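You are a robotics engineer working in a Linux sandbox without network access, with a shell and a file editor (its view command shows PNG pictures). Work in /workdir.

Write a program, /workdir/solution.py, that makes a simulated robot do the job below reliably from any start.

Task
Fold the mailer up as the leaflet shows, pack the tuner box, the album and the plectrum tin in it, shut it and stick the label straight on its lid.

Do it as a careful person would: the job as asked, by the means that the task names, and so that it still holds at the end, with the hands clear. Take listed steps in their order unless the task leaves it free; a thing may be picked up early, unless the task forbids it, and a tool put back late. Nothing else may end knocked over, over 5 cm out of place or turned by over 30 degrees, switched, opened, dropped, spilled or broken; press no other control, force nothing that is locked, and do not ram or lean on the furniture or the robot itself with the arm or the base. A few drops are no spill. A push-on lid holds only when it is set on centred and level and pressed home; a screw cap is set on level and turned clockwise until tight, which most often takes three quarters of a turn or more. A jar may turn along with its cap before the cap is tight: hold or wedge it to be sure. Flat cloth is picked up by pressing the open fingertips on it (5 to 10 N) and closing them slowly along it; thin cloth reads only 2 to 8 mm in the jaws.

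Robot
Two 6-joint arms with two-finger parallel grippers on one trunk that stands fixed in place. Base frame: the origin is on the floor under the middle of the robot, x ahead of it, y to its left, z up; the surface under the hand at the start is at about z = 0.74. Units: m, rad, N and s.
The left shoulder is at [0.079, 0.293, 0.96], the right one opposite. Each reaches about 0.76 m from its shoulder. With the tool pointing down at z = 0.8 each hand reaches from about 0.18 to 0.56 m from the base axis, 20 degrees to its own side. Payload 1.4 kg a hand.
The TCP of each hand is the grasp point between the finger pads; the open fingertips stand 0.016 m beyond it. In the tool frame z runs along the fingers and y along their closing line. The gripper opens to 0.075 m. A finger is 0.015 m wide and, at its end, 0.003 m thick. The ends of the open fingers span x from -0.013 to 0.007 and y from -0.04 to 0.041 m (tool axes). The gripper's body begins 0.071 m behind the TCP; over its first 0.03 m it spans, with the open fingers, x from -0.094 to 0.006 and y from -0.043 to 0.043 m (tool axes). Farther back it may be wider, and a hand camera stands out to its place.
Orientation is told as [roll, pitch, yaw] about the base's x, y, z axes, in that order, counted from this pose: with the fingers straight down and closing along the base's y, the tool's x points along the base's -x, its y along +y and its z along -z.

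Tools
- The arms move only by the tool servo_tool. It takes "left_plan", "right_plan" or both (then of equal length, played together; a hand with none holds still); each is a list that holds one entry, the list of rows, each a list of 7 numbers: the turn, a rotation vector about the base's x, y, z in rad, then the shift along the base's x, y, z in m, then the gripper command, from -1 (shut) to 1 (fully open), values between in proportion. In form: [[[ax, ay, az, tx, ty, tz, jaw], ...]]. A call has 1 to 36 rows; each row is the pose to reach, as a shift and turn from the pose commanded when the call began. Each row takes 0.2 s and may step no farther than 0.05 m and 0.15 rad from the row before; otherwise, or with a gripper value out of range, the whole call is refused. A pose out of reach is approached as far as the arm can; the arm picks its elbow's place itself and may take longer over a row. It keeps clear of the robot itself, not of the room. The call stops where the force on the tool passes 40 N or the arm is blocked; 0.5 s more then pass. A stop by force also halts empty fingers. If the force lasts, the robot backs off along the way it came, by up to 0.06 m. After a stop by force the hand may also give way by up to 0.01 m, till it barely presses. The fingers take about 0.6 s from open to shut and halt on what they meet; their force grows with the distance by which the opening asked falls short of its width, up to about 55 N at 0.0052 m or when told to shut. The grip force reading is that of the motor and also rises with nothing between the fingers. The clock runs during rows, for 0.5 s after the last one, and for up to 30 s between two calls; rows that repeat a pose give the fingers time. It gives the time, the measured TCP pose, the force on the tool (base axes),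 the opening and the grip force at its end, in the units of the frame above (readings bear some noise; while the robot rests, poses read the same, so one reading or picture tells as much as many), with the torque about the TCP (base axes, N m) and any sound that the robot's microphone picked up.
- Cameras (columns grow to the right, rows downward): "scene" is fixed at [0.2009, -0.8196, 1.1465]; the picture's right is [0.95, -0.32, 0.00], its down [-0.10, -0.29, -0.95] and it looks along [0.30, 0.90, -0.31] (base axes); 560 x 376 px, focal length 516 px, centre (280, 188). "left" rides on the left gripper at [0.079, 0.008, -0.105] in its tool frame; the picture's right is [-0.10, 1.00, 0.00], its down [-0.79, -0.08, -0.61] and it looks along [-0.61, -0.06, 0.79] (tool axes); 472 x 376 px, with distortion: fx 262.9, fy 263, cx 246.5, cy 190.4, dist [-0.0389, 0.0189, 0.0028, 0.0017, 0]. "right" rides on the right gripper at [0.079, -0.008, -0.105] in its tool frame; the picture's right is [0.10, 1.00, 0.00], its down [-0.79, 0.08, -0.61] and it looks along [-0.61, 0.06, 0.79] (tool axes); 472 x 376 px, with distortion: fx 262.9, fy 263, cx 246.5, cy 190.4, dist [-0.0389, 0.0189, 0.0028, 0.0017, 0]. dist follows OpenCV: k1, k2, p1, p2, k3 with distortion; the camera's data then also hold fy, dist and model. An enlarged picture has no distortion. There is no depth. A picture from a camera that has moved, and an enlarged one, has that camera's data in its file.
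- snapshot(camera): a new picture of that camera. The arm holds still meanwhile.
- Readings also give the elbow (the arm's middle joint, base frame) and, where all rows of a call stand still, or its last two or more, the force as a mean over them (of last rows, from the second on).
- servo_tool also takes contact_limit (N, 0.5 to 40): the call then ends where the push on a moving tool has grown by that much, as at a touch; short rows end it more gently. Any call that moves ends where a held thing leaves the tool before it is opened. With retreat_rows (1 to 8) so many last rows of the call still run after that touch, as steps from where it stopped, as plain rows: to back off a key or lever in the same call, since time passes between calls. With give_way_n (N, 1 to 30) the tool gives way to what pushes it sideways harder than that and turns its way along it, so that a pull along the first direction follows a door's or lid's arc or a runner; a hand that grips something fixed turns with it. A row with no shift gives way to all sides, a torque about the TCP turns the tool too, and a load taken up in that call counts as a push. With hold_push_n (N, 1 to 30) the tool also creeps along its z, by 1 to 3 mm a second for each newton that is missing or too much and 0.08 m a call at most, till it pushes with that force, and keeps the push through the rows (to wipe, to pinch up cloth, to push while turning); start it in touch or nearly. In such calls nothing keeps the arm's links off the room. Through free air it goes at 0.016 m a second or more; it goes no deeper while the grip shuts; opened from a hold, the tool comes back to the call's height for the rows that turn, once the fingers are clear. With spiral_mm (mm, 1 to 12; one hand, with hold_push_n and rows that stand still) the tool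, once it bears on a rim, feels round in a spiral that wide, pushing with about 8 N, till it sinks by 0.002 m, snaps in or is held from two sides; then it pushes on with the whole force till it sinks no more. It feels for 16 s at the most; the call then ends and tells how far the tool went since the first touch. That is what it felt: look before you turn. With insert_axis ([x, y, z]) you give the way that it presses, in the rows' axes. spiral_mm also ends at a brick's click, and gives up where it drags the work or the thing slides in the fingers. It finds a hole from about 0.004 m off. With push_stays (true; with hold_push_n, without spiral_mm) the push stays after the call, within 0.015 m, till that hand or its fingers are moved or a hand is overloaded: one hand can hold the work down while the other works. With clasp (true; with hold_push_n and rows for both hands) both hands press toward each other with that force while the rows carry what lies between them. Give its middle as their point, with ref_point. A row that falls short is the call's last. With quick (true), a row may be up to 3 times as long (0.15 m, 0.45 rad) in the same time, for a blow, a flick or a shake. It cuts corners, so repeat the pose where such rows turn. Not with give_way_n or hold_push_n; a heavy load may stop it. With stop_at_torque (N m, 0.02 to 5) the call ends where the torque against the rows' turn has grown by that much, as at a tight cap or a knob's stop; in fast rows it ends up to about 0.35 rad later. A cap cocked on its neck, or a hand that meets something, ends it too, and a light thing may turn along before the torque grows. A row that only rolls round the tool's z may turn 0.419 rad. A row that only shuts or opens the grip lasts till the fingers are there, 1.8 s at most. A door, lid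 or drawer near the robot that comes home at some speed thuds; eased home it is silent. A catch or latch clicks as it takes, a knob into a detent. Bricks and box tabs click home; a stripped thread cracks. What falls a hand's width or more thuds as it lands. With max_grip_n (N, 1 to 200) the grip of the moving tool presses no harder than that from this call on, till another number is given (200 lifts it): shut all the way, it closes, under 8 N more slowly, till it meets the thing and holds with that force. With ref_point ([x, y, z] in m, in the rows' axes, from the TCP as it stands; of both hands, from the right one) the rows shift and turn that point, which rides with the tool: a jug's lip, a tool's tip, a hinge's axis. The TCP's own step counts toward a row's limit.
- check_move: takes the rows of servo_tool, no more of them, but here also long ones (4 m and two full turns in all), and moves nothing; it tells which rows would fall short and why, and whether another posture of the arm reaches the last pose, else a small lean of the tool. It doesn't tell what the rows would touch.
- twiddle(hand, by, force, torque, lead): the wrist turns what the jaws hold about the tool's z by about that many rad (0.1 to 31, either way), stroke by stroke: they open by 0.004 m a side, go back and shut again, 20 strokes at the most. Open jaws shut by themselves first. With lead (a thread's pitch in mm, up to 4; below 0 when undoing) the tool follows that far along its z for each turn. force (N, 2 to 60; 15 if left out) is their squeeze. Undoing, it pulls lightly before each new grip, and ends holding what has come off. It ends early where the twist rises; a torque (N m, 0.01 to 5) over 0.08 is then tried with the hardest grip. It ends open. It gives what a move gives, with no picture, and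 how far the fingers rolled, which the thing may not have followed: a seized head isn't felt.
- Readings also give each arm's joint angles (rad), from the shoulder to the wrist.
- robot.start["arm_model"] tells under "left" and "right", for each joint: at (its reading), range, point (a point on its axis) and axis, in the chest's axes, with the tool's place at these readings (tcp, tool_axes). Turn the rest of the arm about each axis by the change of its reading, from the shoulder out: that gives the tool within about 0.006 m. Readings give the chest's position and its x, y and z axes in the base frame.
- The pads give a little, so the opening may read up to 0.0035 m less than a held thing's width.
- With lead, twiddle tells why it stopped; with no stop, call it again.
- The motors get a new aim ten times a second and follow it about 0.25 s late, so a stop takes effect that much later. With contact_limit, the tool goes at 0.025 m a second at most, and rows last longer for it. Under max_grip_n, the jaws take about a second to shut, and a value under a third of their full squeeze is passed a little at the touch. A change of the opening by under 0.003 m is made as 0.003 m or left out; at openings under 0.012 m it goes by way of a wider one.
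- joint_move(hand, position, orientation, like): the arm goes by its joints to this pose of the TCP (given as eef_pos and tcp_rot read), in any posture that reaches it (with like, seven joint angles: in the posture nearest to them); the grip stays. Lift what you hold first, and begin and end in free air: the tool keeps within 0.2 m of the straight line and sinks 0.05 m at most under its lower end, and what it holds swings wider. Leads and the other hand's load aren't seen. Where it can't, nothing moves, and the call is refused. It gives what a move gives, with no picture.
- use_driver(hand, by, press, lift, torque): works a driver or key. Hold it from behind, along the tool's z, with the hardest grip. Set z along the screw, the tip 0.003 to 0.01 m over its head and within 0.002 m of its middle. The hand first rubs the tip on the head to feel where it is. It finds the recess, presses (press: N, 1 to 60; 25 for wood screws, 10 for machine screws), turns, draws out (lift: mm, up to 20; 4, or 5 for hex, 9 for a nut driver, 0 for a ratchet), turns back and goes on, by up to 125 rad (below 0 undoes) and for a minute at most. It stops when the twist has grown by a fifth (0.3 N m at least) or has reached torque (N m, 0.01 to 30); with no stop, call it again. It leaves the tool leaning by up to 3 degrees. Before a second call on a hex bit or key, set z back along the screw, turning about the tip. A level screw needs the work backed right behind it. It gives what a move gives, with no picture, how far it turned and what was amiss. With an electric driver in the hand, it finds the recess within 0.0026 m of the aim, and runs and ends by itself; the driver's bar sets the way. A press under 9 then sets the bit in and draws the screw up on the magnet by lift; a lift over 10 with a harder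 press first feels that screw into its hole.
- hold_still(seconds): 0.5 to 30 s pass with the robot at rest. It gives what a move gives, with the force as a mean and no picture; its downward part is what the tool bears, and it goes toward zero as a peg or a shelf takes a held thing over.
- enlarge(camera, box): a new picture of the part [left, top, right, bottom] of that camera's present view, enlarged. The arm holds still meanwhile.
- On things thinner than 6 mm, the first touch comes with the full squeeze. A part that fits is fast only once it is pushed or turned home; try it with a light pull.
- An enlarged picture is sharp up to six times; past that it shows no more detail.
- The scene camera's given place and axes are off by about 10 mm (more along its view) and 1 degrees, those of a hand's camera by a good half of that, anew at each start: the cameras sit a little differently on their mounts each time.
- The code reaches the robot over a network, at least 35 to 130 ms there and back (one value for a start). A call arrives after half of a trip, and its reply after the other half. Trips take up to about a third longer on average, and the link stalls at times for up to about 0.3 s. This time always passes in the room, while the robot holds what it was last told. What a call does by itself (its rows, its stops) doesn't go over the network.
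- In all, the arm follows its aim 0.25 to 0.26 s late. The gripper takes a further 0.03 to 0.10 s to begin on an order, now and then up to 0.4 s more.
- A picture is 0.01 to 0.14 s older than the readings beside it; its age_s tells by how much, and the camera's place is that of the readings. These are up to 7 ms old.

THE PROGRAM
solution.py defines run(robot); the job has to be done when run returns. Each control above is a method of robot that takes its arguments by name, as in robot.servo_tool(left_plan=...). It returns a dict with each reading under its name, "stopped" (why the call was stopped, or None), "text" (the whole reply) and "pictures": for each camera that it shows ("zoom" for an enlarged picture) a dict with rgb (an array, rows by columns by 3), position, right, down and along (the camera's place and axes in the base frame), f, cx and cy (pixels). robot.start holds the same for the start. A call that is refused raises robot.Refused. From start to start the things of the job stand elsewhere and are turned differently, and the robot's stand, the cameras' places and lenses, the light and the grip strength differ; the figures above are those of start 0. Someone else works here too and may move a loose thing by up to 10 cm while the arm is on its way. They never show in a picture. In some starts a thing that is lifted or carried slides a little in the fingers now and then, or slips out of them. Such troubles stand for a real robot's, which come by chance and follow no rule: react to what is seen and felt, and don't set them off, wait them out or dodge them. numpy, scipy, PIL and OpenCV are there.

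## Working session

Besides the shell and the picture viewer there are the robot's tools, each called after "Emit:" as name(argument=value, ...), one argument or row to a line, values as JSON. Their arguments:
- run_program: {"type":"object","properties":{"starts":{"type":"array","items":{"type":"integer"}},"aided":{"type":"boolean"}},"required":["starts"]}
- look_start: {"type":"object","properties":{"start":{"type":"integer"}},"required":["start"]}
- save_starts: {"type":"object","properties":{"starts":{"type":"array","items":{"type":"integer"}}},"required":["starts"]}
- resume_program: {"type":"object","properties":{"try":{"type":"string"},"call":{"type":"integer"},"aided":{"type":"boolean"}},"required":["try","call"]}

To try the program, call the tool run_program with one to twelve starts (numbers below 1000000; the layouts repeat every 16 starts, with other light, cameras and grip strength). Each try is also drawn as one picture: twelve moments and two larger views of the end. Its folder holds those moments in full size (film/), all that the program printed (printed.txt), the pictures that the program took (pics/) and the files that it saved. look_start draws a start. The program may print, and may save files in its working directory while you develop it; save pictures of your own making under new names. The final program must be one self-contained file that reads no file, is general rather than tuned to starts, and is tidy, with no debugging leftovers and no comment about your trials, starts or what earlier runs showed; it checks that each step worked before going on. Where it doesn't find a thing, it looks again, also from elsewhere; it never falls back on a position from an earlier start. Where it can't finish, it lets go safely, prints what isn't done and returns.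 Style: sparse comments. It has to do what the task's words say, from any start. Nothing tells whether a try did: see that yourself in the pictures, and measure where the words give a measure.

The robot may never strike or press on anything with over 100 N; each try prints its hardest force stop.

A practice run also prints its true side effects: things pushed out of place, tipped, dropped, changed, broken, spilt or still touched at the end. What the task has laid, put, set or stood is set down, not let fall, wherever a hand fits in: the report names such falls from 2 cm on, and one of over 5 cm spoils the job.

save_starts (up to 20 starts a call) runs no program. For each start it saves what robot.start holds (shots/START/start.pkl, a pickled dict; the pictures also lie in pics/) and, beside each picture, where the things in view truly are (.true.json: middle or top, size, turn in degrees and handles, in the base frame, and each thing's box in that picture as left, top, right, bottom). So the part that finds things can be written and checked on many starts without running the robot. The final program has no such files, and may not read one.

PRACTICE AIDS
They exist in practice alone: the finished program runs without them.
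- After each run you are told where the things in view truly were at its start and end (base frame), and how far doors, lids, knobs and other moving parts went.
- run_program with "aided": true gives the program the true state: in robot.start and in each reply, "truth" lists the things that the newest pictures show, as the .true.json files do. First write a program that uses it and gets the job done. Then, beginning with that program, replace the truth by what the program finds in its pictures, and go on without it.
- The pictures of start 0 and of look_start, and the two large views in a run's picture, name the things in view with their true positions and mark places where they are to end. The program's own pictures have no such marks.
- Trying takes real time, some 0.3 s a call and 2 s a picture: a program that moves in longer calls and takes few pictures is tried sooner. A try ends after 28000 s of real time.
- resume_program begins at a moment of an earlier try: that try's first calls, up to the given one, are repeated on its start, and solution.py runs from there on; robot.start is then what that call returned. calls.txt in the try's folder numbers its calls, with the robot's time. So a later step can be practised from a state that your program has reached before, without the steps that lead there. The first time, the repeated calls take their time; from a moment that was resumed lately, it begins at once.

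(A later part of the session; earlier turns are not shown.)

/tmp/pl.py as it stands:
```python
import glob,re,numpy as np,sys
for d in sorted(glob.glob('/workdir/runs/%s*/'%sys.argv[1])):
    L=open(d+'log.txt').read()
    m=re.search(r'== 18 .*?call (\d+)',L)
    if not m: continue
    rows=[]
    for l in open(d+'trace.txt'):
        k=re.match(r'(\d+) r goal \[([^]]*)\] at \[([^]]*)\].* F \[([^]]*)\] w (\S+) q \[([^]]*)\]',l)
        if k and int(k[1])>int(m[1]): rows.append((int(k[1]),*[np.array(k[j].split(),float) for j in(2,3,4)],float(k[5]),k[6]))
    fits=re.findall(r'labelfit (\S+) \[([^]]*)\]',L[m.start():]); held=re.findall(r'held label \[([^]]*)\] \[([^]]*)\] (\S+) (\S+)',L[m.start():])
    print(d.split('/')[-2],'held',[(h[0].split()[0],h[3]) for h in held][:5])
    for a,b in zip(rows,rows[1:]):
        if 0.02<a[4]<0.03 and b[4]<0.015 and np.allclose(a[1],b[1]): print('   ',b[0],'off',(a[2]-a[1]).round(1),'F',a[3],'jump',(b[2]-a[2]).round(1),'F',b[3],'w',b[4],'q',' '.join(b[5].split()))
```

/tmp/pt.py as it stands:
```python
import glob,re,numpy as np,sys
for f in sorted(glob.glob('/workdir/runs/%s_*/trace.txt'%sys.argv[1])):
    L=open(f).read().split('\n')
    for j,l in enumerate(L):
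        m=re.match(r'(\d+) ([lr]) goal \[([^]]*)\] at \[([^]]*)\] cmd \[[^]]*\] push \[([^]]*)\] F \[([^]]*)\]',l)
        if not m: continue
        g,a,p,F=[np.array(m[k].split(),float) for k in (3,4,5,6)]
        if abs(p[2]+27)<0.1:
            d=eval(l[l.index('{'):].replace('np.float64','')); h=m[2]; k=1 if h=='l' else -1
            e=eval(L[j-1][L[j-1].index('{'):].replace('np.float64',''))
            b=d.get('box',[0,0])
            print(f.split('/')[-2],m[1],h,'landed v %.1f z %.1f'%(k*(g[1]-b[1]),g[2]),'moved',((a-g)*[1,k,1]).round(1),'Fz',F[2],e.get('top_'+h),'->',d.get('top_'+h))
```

```bash
cd /workdir; cp solution.py keep_096.py; ls -ld --time-style=full-iso runs/096*/film.png | cut -c30-; python3 rep.py 096 170; python3 /tmp/pt.py 096; python3 /tmp/pl.py 096
```

```text
770 1970-01-01 00:00:00.000000000 +0000 runs/096_start70/film.png
317 1970-01-01 00:00:00.000000000 +0000 runs/096_start71/film.png
500 1970-01-01 00:00:00.000000000 +0000 runs/096_start79/film.png
221 1970-01-01 00:00:00.000000000 +0000 runs/096_start80/film.png
351 1970-01-01 00:00:00.000000000 +0000 runs/096_start84/film.png
404 1970-01-01 00:00:00.000000000 +0000 runs/096_start86/film.png
634 1970-01-01 00:00:00.000000000 +0000 runs/096_start87/film.png
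171 1970-01-01 00:00:00.000000000 +0000 runs/096_start89/film.png
672 1970-01-01 00:00:00.000000000 +0000 runs/096_start90/film.png
563 1970-01-01 00:00:00.000000000 +0000 runs/096_start92/film.png
507 1970-01-01 00:00:00.000000000 +0000 runs/096_start95/film.png
##### 096_start70
[1] label 1.1303066
[8] !! call 351 stopped: stopped in row 6 (left hand): force at 40 N (the readings are from after the stop); the commanded pose is now the mea
[8] look 358 3 share 0.63 moved [ 6. -2.] -0.4 err [-1.1 2.6] -0.1 outer_l 87/83.5(0.7) top_l 6/15.9(0.0) fear_l 84/89.0(0.5)
[13] == 13 pack the plectrum tin | call 510 t 1087 | (0.356 0.020 -1) tuner [ -2 -45 12] -88/0 album [ 1 -41 29] -83/0 plect [ 4 45 11] -87/0
[17] look 637 3 share 0.67 moved [ 0. -2.] -0.1 err [0.8 3.1] 0.4 lid 78/76.5(0.4) tuck 91/99.7(0.4)
[18] !! call 665 stopped: stopped in row 5 (right hand): force at 40 N (the readings are from after the stop); the commanded pose is now the me
[18] held label [1.3 2.4 0.2] [-0. -1.3 -2.1] 0.24 0.91
[19] == 19 stick the label on | call 715 t 1560 |
[20] == 20 smooth the label | call 747 t 1630 | (0.356 0.022 -6) label [ 4 -24 64] -89/2
##### 096_start71
[3] !! call 182 stopped: stopped in row 5 (right hand): force at 40 N (the readings are from after the stop); the commanded pose is now the me
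[3] !! call 199 stopped: stopped in row 5 (left hand): force at 40 N (the readings are from after the stop); the commanded pose is now the mea
[4] !! call 243 the right forearm leant on something, up to 4 N
[4] !! call 245 the right forearm leant on something, up to 6 N
[4] !! call 246 the right forearm leant on something, up to 5 N
[8] !! call 393 stopped: stopped in row 1 (left hand): the held thing left the tool
[9] FAILED: a side wall slipped off the finger
[9] look 448 3 share 0.81 moved [1. 2.] 0.1 err [0. 3.2] 0.4 top_l 88/93.6(0.9) inner_l 91/85.7(0.8) outer_r 4/None(0.8) top_r 16/None(0.4) inner_r 22/-0.3(0.8)
[9] FAILED: a side wall slipped off the finger
[9] look 478 3 share 0.79 moved [1. 2.] -0.0 err [1.6 2.6] 0.2 top_l 88/93.5(0.9) inner_l 91/85.9(0.9) outer_r 5/None(0.6) top_r 16/None(0.4) inner_r 24/0.1(0.8)
[9] FAILED: a side wall slipped off the finger
[9] look 508 3 share 0.76 moved [1. 2.] -0.1 err [1.3 3.4] -0.3 top_l 88/93.4(0.9) inner_l 91/86.0(0.8) outer_r 5/None(0.4) top_r 25/None(0.3) inner_r 16/0.2(0.8)
[9] FAILED: a side wall slipped off the finger
[9] STOPPED at 9 lock the right side a side wall slipped off the finger
##### 096_start79
[1] label 0.99214727
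[1] label 1.297424
[13] == 13 pack the plectrum tin | call 563 t 1201 | (0.366 0.030 0) tuner [ -1 -44 12] -89/0 album [ 0 -43 29] -89/0 plect [ 2 42 11] -89/0
[18] held label [ 0.6 0.1 -2.4] [-0.6 -0.9 -1.6] 0.24 0.85
[19] == 19 stick the label on | call 766 t 1689 |
[20] == 20 smooth the label | call 798 t 1761 |
##### 096_start80
[3] !! call 247 stopped: stopped in row 5 (left hand): force at 40 N (the readings are from after the stop); the commanded pose is now the mea
[3] !! call 269 stopped: stopped in row 4 (right hand): force at 40 N (the readings are from after the stop); the commanded pose is now the me
[9] look 479 3 share 0.48 moved [2. 4.] 0.5 err [-0.4 -1. ] 0.4 top_l 88/93.3(0.6) inner_l 91/86.0(0.1) outer_r 87/81.1(0.4) top_r 6/15.9(0.2)
[9] look 503 3 share 0.67 moved [3. 3.] 0.2 err [2.6 2.1] -0.4 top_l 88/93.2(0.9) inner_l 91/86.1(0.0) outer_r 90/89.6(0.4) top_r 88/79.6(0.8) inner_r 91/99.7(0.4)
[10] look 531 3 share 0.68 moved [ 0. -0.] -0.0 err [2.8 1.9] -0.4 top_l 88/93.2(0.9) inner_l 91/86.1(0.0) top_r 88/79.6(0.8)
[11] look 558 3 share 0.65 moved [0. 0.] 0.0 err [3.1 2.3] -0.4 top_l 88/93.2(0.9) inner_l 91/86.2(0.1) top_r 88/79.6(0.8)
[12] look 585 3 share 0.66 moved [-0. 0.] 0.0 err [3. 2.5] -0.4 top_l 88/93.2(0.9) inner_l 91/86.2(0.1) top_r 88/79.6(0.8)
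[13] == 13 pack the plectrum tin | call 585 t 1237 | (0.360 0.016 -3) tuner [ -2 -42 12] -90/0 album [ -2 -37 29] -89/0 plect [ 1 49 11] -88/0
[13] look 602 3 share 0.56 moved [-1. 1.] 0.7 err [-0.2 2.8] 0.3 inner_l 91/86.3(0.0) top_r 88/79.7(0.0) inner_r 91/99.6(0.0)
[13] look 614 3 share 0.69 moved [ 5. -2.] -1.3 err [2.5 1.9] -0.0 lid -2/-1.1(0.3) tuck 67/66.5(1.0) top_l 88/93.0(0.9) inner_l 91/86.4(0.0) top_r 88/79.7(0.8) inner_r 91/99.
[14] look 627 3 share 0.68 moved [3. 0.] 0.1 err [2. 2.1] 0.2 lid 2/1.5(0.6) tuck 86/84.2(0.9) top_l 88/92.9(0.9) inner_l 91/86.4(0.0) top_r 88/79.8(0.8) inner_r 91/99.5(0.4)
[15] look 651 3 share 0.71 moved [ 2. -1.] 0.5 err [2. 1.4] 0.4 lid 0/-0.7(0.7) top_l 88/92.6(0.9) wing_l 94/92.3(0.8) top_r 88/79.9(0.8)
[17] look 714 3 share 0.53 moved [-5. -1.] 0.5 err [0.8 2.6] 0.3 lid 50/47.6(0.8) tuck 85/83.9(0.7) top_l 88/92.2(0.4) inner_l 91/87.2(0.2) top_r 88/80.1(0.4) inner_r 91/99.1(
[17] FAILED: the lid isn't shut
[17] look 717 3 share 0.53 moved [0. 0.] 0.0 err [0.9 2.8] 0.3 lid 50/47.6(0.9) tuck 85/83.9(0.7) top_l 88/92.2(0.4) inner_l 91/87.2(0.4) top_r 88/80.1(0.4) inner_r 91/99.1(0.
[17] FAILED: the lid isn't shut
[17] FAILED: the lid isn't shut
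[17] FAILED: the lid isn't shut
[17] STOPPED at 17 shut the lid the lid isn't shut
##### 096_start84
[2] item tuner box 0.056668863 0.06
[4] !! call 255 the right forearm leant on something, up to 5 N
[4] !! call 257 the right forearm leant on something, up to 5 N
[9] look 444 3 share 0.50 moved [5. 1.] -0.5 err [-1.1 -6.3] 0.0 top_l 88/93.6(0.7) inner_l 91/85.7(0.0) outer_r 88/83.6(0.2) top_r 7/16.6(0.1) fear_r 82/89.1(0.1)
[13] == 13 pack the plectrum tin | call 555 t 1162 | (0.384 0.017 -2) tuner [ 3 -46 12] -90/0 album [ 3 -47 29] -80/0 plect [ 2 45 11] -90/0
[13] look 572 2 share 0.47 moved [2. 2.] -1.5 err [-0.6 -0.3] -0.2 top_r 88/93.5(0.0) inner_r 92/85.8(0.0)
[18] held label [-2. 5.6 -1. ] [-2. 1.5 0.1] 0.21 0.73
[19] == 19 stick the label on | call 770 t 1645 |
[20] == 20 smooth the label | call 800 t 1714 |
##### 096_start86
[8] sight 373 l 0.62 [-1.2 17.8 -2.1]
[8] !! call 385 stopped: stopped in row 5 (left hand): force at 40 N (the readings are from after the stop); the commanded pose is now the mea
[8] look 392 3 share 0.60 moved [ 5. -5.] -0.8 err [-0.1 2.8] 0.3 outer_l 85/79.6(0.6) top_l 6/19.2(0.0)
[8] !! call 394 stopped: stopped in row 1 (left hand): the held thing left the tool
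[9] !! call 431 stopped: stopped in row 6 (right hand): force at 40 N (the readings are from after the stop); the commanded pose is now the me
[9] look 441 3 share 0.54 moved [0. 4.] 0.1 err [0.2 1.3] -0.1 top_l 88/93.4(0.7) inner_l 91/85.9(0.0) outer_r 85/74.2(0.3) top_r 6/32.5(0.0) fear_r 82/88.8(0.2)
[13] == 13 pack the plectrum tin | call 549 t 1174 | (0.356 0.009 0) tuner [ -3 -40 12] -90/0 album [ -3 -40 29] -88/0 plect [-3 51 11] -90/0
[18] held label [ 4. 3.3 -0.4] [-0.4 -0.2 0.1] 0.23 0.86
[19] == 19 stick the label on | call 750 t 1645 | (0.360 0.008 -3) label [ 1 -24 64] -90/2
[20] == 20 smooth the label | call 782 t 1717 |
##### 096_start87
[2] !! call 89 stopped: stopped in row 2 (left hand): force at 40 N (the readings are from after the stop); the commanded pose is now the mea
[3] !! call 190 stopped: stopped in row 2 (right hand): the held thing left the tool
[3] !! call 236 right hand out of reach, : row 8 (row 8: the arm would meet the robot's body; short by 0.004 m and 0.052 rad)
[4] !! call 278 stopped: stopped in row 13 (left hand): force at 40 N (the readings are from after the stop); the commanded pose is now the me
[9] look 447 3 share 0.57 moved [6. 5.] 0.9 err [0.4 1.4] 0.1 top_l 88/81.5(0.9) inner_l 92/97.8(0.0) outer_r 66/67.9(0.9) top_r 6/44.7(0.7) fear_r 76/87.7(0.1)
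[9] FAILED: a side wall was missed
[9] look 472 3 share 0.66 moved [-1. 4.] -0.0 err [0.5 4.4] -0.3 top_r 64/58.3(0.0) fear_r 76/87.8(0.5)
[9] look 478 3 share 0.72 moved [ 1. -2.] 0.1 err [0.2 2.4] -0.3 front 89/None(0.9) top_l 88/81.5(0.9) top_r 64/58.3(0.0) fear_r 76/87.8(0.2)
[13] == 13 pack the plectrum tin | call 596 t 1262 | (0.364 0.020 -1) tuner [ -4 -34 12] -90/0 album [ -1 -38 29] -86/0 plect [ 2 46 11] 89/0
[18] held label [-2.8 6.2 2. ] [-0.1 0.4 -6.3] 0.22 0.82
[19] == 19 stick the label on | call 798 t 1738 |
[20] == 20 smooth the label | call 829 t 1807 |
##### 096_start89
[3] !! call 154 stopped: stopped in row 2 (right hand): the held thing left the tool
[4] !! call 273 the right forearm leant on something, up to 5 N
[8] !! call 396 stopped: stopped in row 6 (left hand): force at 40 N (the readings are from after the stop); the commanded pose is now the mea
[8] look 403 3 share 0.54 moved [ 4. -4.] -0.4 err [-0.4 2. ] -0.3 outer_l 86/78.1(0.5) top_l 6/22.3(0.0) bear_l 84/87.9(0.3)
[9] look 446 3 share 0.50 moved [2. 4.] 0.9 err [-0.6 0.8] -0.6 top_l 88/92.8(0.5) inner_l 92/86.5(0.1) outer_r 85/74.1(0.3) top_r 6/34.2(0.0) fear_r 78/88.0(0.1)
[10] item tuner box 0.13545392 0.5
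[13] == 13 pack the plectrum tin | call 561 t 1152 | (0.366 0.017 -1) tuner [ -6 -36 12] 88/0 album [ -6 -41 29] -87/0 plect [ 4 42 11] -89/0
[18] held label [3.6 1.1 0.1] [-0.6 0.7 0.1] 0.23 0.92
[19] == 19 stick the label on | call 755 t 1591 | (0.349 0.021 -1) label [ 2 -23 65] -90/2
[20] == 20 smooth the label | call 785 t 1660 | (0.349 0.021 -1) label [ 2 -23 64] -90/2
##### 096_start90
[3] !! call 91 stopped: stopped in row 2 (right hand): the held thing left the tool
[3] !! call 132 stopped: stopped in row 2 (left hand): force at 40 N (the readings are from after the stop); the commanded pose is now the mea
[4] !! call 180 stopped: stopped in row 7 (left hand): force at 40 N (the readings are from after the stop); the commanded pose is now the mea
[9] look 388 3 share 0.59 moved [3. 4.] -0.5 err [ 0. -0.4] -0.1 top_l 88/80.3(0.5) inner_l 92/98.9(0.0) outer_r 87/83.5(0.3) top_r 7/15.4(0.2) fear_r 81/89.0(0.1)
[13] == 13 pack the plectrum tin | call 498 t 1081 | (0.359 0.018 -6) tuner [ -1 -45 12] -89/0 album [ -1 -41 29] -89/0 plect [-1 44 11] -90/0
[14] !! call 553 stopped: stopped in row 19 (left hand): the held thing left the tool
[18] held label [27.8 -5.1 0.5] [-0.1 -1.2 1.2] 0.14 0.05
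[18] FAILED: the label isn't in the hand
[18] held label [-9. -3.7 0.7] [-0.9 2. -0.7] 0.21 0.86
[19] == 19 stick the label on | call 766 t 1688 | (0.362 0.004 -3) label [ 1 -22 64] 89/2
[20] == 20 smooth the label | call 798 t 1762 |
##### 096_start91
[13] == 13 pack the plectrum tin | call 592 t 1240 | (0.354 0.009 -5) tuner [ 0 -45 12] -89/0 album [ -5 -40 29] -89/0 plect [-7 45 11] 88/0
[18] held label [16.7 1.3 -1.3] [1.1 2.9 0.6] 0.51 0.5
[18] !! call 792 left hand out of reach, : row 1 (row 1: joint 4 at its end (1 is at the shoulder); short by 0.02 m and 0.017 rad)
[18] !! call 794 stopped: stopped in row 2 (right hand): the arm was blocked (arm near the robot's body)
##### 096_start92
[3] !! call 161 stopped: stopped in row 1 (left hand): force at 40 N (the readings are from after the stop); the commanded pose is now the mea
[3] !! call 195 stopped: stopped in row 2 (right hand): the held thing left the tool
[3] sight 226 r 0.85 [25.8 -4.6 0. ]
[4] !! call 314 the right forearm leant on something, up to 4 N
[9] look 503 3 share 0.47 moved [1. 2.] 0.4 err [-1. -1.7] 0.0 top_l 88/93.3(0.3) inner_l 91/86.0(0.0) outer_r 88/85.9(0.5) fear_r 84/89.3(0.2)
[13] == 13 pack the plectrum tin | call 613 t 1241 | (0.367 0.008 -4) tuner [ -1 -41 12] 89/0 album [ 0 -39 29] -89/0 plect [ 0 51 11] 89/0
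[13] look 630 3 share 0.48 moved [-0. -2.] -0.1 err [-0.2 0.2] -0.1 top_l 88/93.2(0.3) inner_l 91/86.1(0.1)
[14] !! call 646 stopped: stopped in row 18 (left hand): the held thing left the tool
[18] held label [-1.6 -0.5 -0.2] [ 0. -0.6 -0.9] 0.23 0.92
[19] == 19 stick the label on | call 816 t 1718 |
[20] == 20 smooth the label | call 846 t 1788 | (0.369 0.011 -5) label [ 5 -25 64] 89/2
##### 096_start95
[2] !! call 79 stopped: stopped in row 1 (left hand): the held thing left the tool
[11] !! call 499 stopped: stopped in row 1 (left hand): the held thing left the tool
[12] !! call 536 left hand out of reach, : row 3 (row 3: the arm would meet the robot's body; short by 0.006 m and 0.017 rad)
[12] !! call 537 left hand out of reach, : row 1 (row 1: the arm would meet the robot's body; short by 0.006 m and 0.035 rad)
[12] !! call 560 left hand out of reach, : row 11 (row 11: the arm would meet the robot's body; short by 0.009 m and 0.07 rad)
[12] !! call 561 left hand out of reach, : row 8 (row 8: the arm would meet the robot's body; short by 0.006 m and 0.017 rad)
[12] !! call 562 left hand out of reach, : row 8 (row 8: the arm would meet the robot's body; short by 0.006 m and 0.017 rad)
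[12] FAILED: the way was blocked
[12] !! call 576 left hand out of reach, : row 2 (row 2: the arm would meet the robot's body; short by 0.007 m and 0.035 rad)
[12] !! call 577 left hand out of reach, : row 2 (row 2: the arm would meet the robot's body; short by 0.003 m and 0.017 rad)
[12] plan grip_plan l 1 [ 90 260]
[12] !! call 588 left hand out of reach, : row 18 (row 18: the arm would meet the robot's body; short by 0.015 m and 0.105 rad)
[12] !! call 589 left hand out of reach, : row 7 (row 7: the arm would meet the robot's body; short by 0.017 m and 0.07 rad)
[12] !! call 590 left hand out of reach, : row 7 (row 7: the arm would meet the robot's body; short by 0.007 m and 0.035 rad)
[12] FAILED: the way was blocked
[12] plan grip_plan l 1 [134 261]
[12] !! call 598 left hand out of reach, : row 27 (row 27: the arm would meet the robot's body; short by 0.012 m and 0.052 rad)
[12] !! call 599 left hand out of reach, : row 8 (row 8: the arm would meet the robot's body; short by 0.012 m and 0.052 rad)
[12] !! call 600 left hand out of reach, : row 8 (row 8: the arm would meet the robot's body; short by 0.015 m and 0.052 rad)
[12] FAILED: the way was blocked
[12] !! call 603 left hand out of reach, : row 2 (row 2: joint 4 at its end (1 is at the shoulder); short by 0.009 m and 0.017 rad)
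[12] plan grip_plan l 1 [130 257]
[12] !! call 608 left hand out of reach, : row 27 (row 27: the arm would meet the robot's body; short by 0.018 m and 0.087 rad)
[12] !! call 609 left hand out of reach, : row 9 (row 9: the arm would meet the robot's body; short by 0.014 m and 0.052 rad)
[12] !! call 610 left hand out of reach, : row 8 (row 8: the arm would meet the robot's body; short by 0.013 m and 0.052 rad)
[12] FAILED: the way was blocked
[12] STOPPED at 12 pack the plectrum tin the way was blocked
096_start70 373 l landed v 104.3 z 66.8 moved [-1.9  0.1 -1.3] Fz 28.1 84.3 -> 94.3
096_start70 417 r landed v 104.9 z 67.6 moved [-0.5  0.4 -0.1] Fz 25.7 79.4 -> 88.7
096_start71 409 l landed v 103.8 z 66.2 moved [-1.2  1.7 -1.1] Fz 26.8 82.2 -> 94.8
096_start79 426 l landed v 105.3 z 64.3 moved [-1.3  0.3 -0.9] Fz 26.2 80.1 -> 88.6
096_start79 470 r landed v 104.7 z 67.6 moved [-1.3 -0.9  0.2] Fz 24.8 79.5 -> 87.3
096_start80 449 l landed v 104.3 z 66.7 moved [-1.2 -0.7 -1.9] Fz 24.2 79.6 -> 94.3
096_start80 494 r landed v 105.4 z 63.4 moved [-1.2 -1.9  0.4] Fz 27.4 79.6 -> 79.6
096_start84 417 l landed v 99.9 z 64.1 moved [-0.9 -1.8 -1.8] Fz 22.6 81.0 -> 94.8
096_start84 462 r landed v 103.7 z 66.0 moved [-1.6 -5.  -0.3] Fz 23.3 82.3 -> 94.8
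096_start86 407 l landed v 102.8 z 67.4 moved [-1.9  0.7 -1.6] Fz 24.9 80.5 -> 94.7
096_start86 456 r landed v 101.0 z 66.9 moved [-2.   0.3 -1.3] Fz 27.4 83.5 -> 94.2
096_start87 419 l landed v 105.8 z 65.3 moved [-0.6  2.3 -0.5] Fz 27.0 81.4 -> 81.4
096_start87 504 r landed v 104.0 z 66.1 moved [-0.9 -4.1  0.8] Fz 23.2 79.8 -> 90.6
096_start89 417 l landed v 103.1 z 65.6 moved [-1.4  0.9 -2. ] Fz 26.9 79.6 -> 93.8
096_start89 461 r landed v 103.7 z 67.9 moved [-0.5 -0.6 -0.1] Fz 23.9 79.5 -> 94.3
096_start90 357 l landed v 106.7 z 63.6 moved [-1.2 -1.5 -0.5] Fz 24.3 80.3 -> 80.3
096_start90 406 r landed v 104.5 z 66.1 moved [-0.7 -1.9  0.8] Fz 26.0 81.0 -> 94.2
096_start91 459 l landed v 103.4 z 66.7 moved [-1.3  1.  -1.4] Fz 25.2 80.8 -> 94.7
096_start91 500 r landed v 107.0 z 66.3 moved [1.5 0.7 1.1] Fz 26.0 80.2 -> 94.7
096_start92 472 l landed v 100.7 z 65.8 moved [-1.6 -1.  -1.4] Fz 23.5 82.5 -> 94.6
096_start92 521 r landed v 103.4 z 64.7 moved [-0.4  0.3  0.7] Fz 25.7 85.0 -> 89.2
096_start95 406 l landed v 104.1 z 67.6 moved [-0.4  0.2  0.2] Fz 24.4 79.8 -> 94.9
096_start95 449 r landed v 103.2 z 67.1 moved [-1.3 -2.   0.4] Fz 24.7 79.9 -> 93.1
096_start70 held [('2.2', '0.91'), ('1.7', '0.92'), ('1.3', '0.91')]
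096_start79 held [('1.7', '0.8'), ('0.8', '0.86'), ('0.6', '0.85')]
096_start84 held [('-1.8', '0.72'), ('-1.3', '0.73'), ('-2.', '0.73')]
096_start86 held [('4.2', '0.9'), ('4.', '0.85'), ('4.', '0.86')]
096_start87 held [('-3.', '0.91'), ('-2.7', '0.79'), ('-2.8', '0.82')]
096_start89 held [('2.9', '0.91'), ('2.9', '0.93'), ('3.6', '0.92')]
096_start90 held [('27.8', '0.05'), ('-8.4', '0.78'), ('-9.4', '0.89'), ('-9.', '0.86')]
096_start91 held [('-1.4', '0.85'), ('7.6', '0.56'), ('16.7', '0.5')]
096_start92 held [('-1.3', '0.88'), ('-2.5', '0.88'), ('-1.6', '0.92')]
```

```bash
cd /workdir; wc -l src/*.py; cat mk.sh; ls runs | tail -30
```

```text
    91 src/base.py
   195 src/dev.py
   115 src/fit.py
   272 src/folds.py
   142 src/hands.py
   411 src/job.py
   124 src/label.py
    13 src/main.py
   241 src/motion.py
   201 src/plan.py
   234 src/table.py
   200 src/things.py
   300 src/vision.py
   172 src/world.py
  2711 total
#!/bin/bash
# mk.sh exp.py [runs/NNN_startS/name.state]
cd /workdir; cat $(cat srcs) $1 > solution.py
if [ -n "$2" ]; then python3 -c "
import base64,zlib,pickle,sys
d=open('$2','rb').read(); print('STATE=',repr(base64.b64encode(zlib.compress(d)).decode())); print('resume at call',pickle.loads(d)['n'],file=sys.stderr)" >> solution.py; fi
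python3 -m py_compile /workdir/solution.py
090_start60
090_start61
091_start52
092_start52
093_start52
094_start52
095_start56
095_start59
095_start65
095_start66
095_start67
095_start68
095_start69
095_start70
095_start71
095_start77
095_start78
095_start79
096_start70
096_start71
096_start79
096_start80
096_start84
096_start86
096_start87
096_start89
096_start90
096_start91
096_start92
096_start95
```

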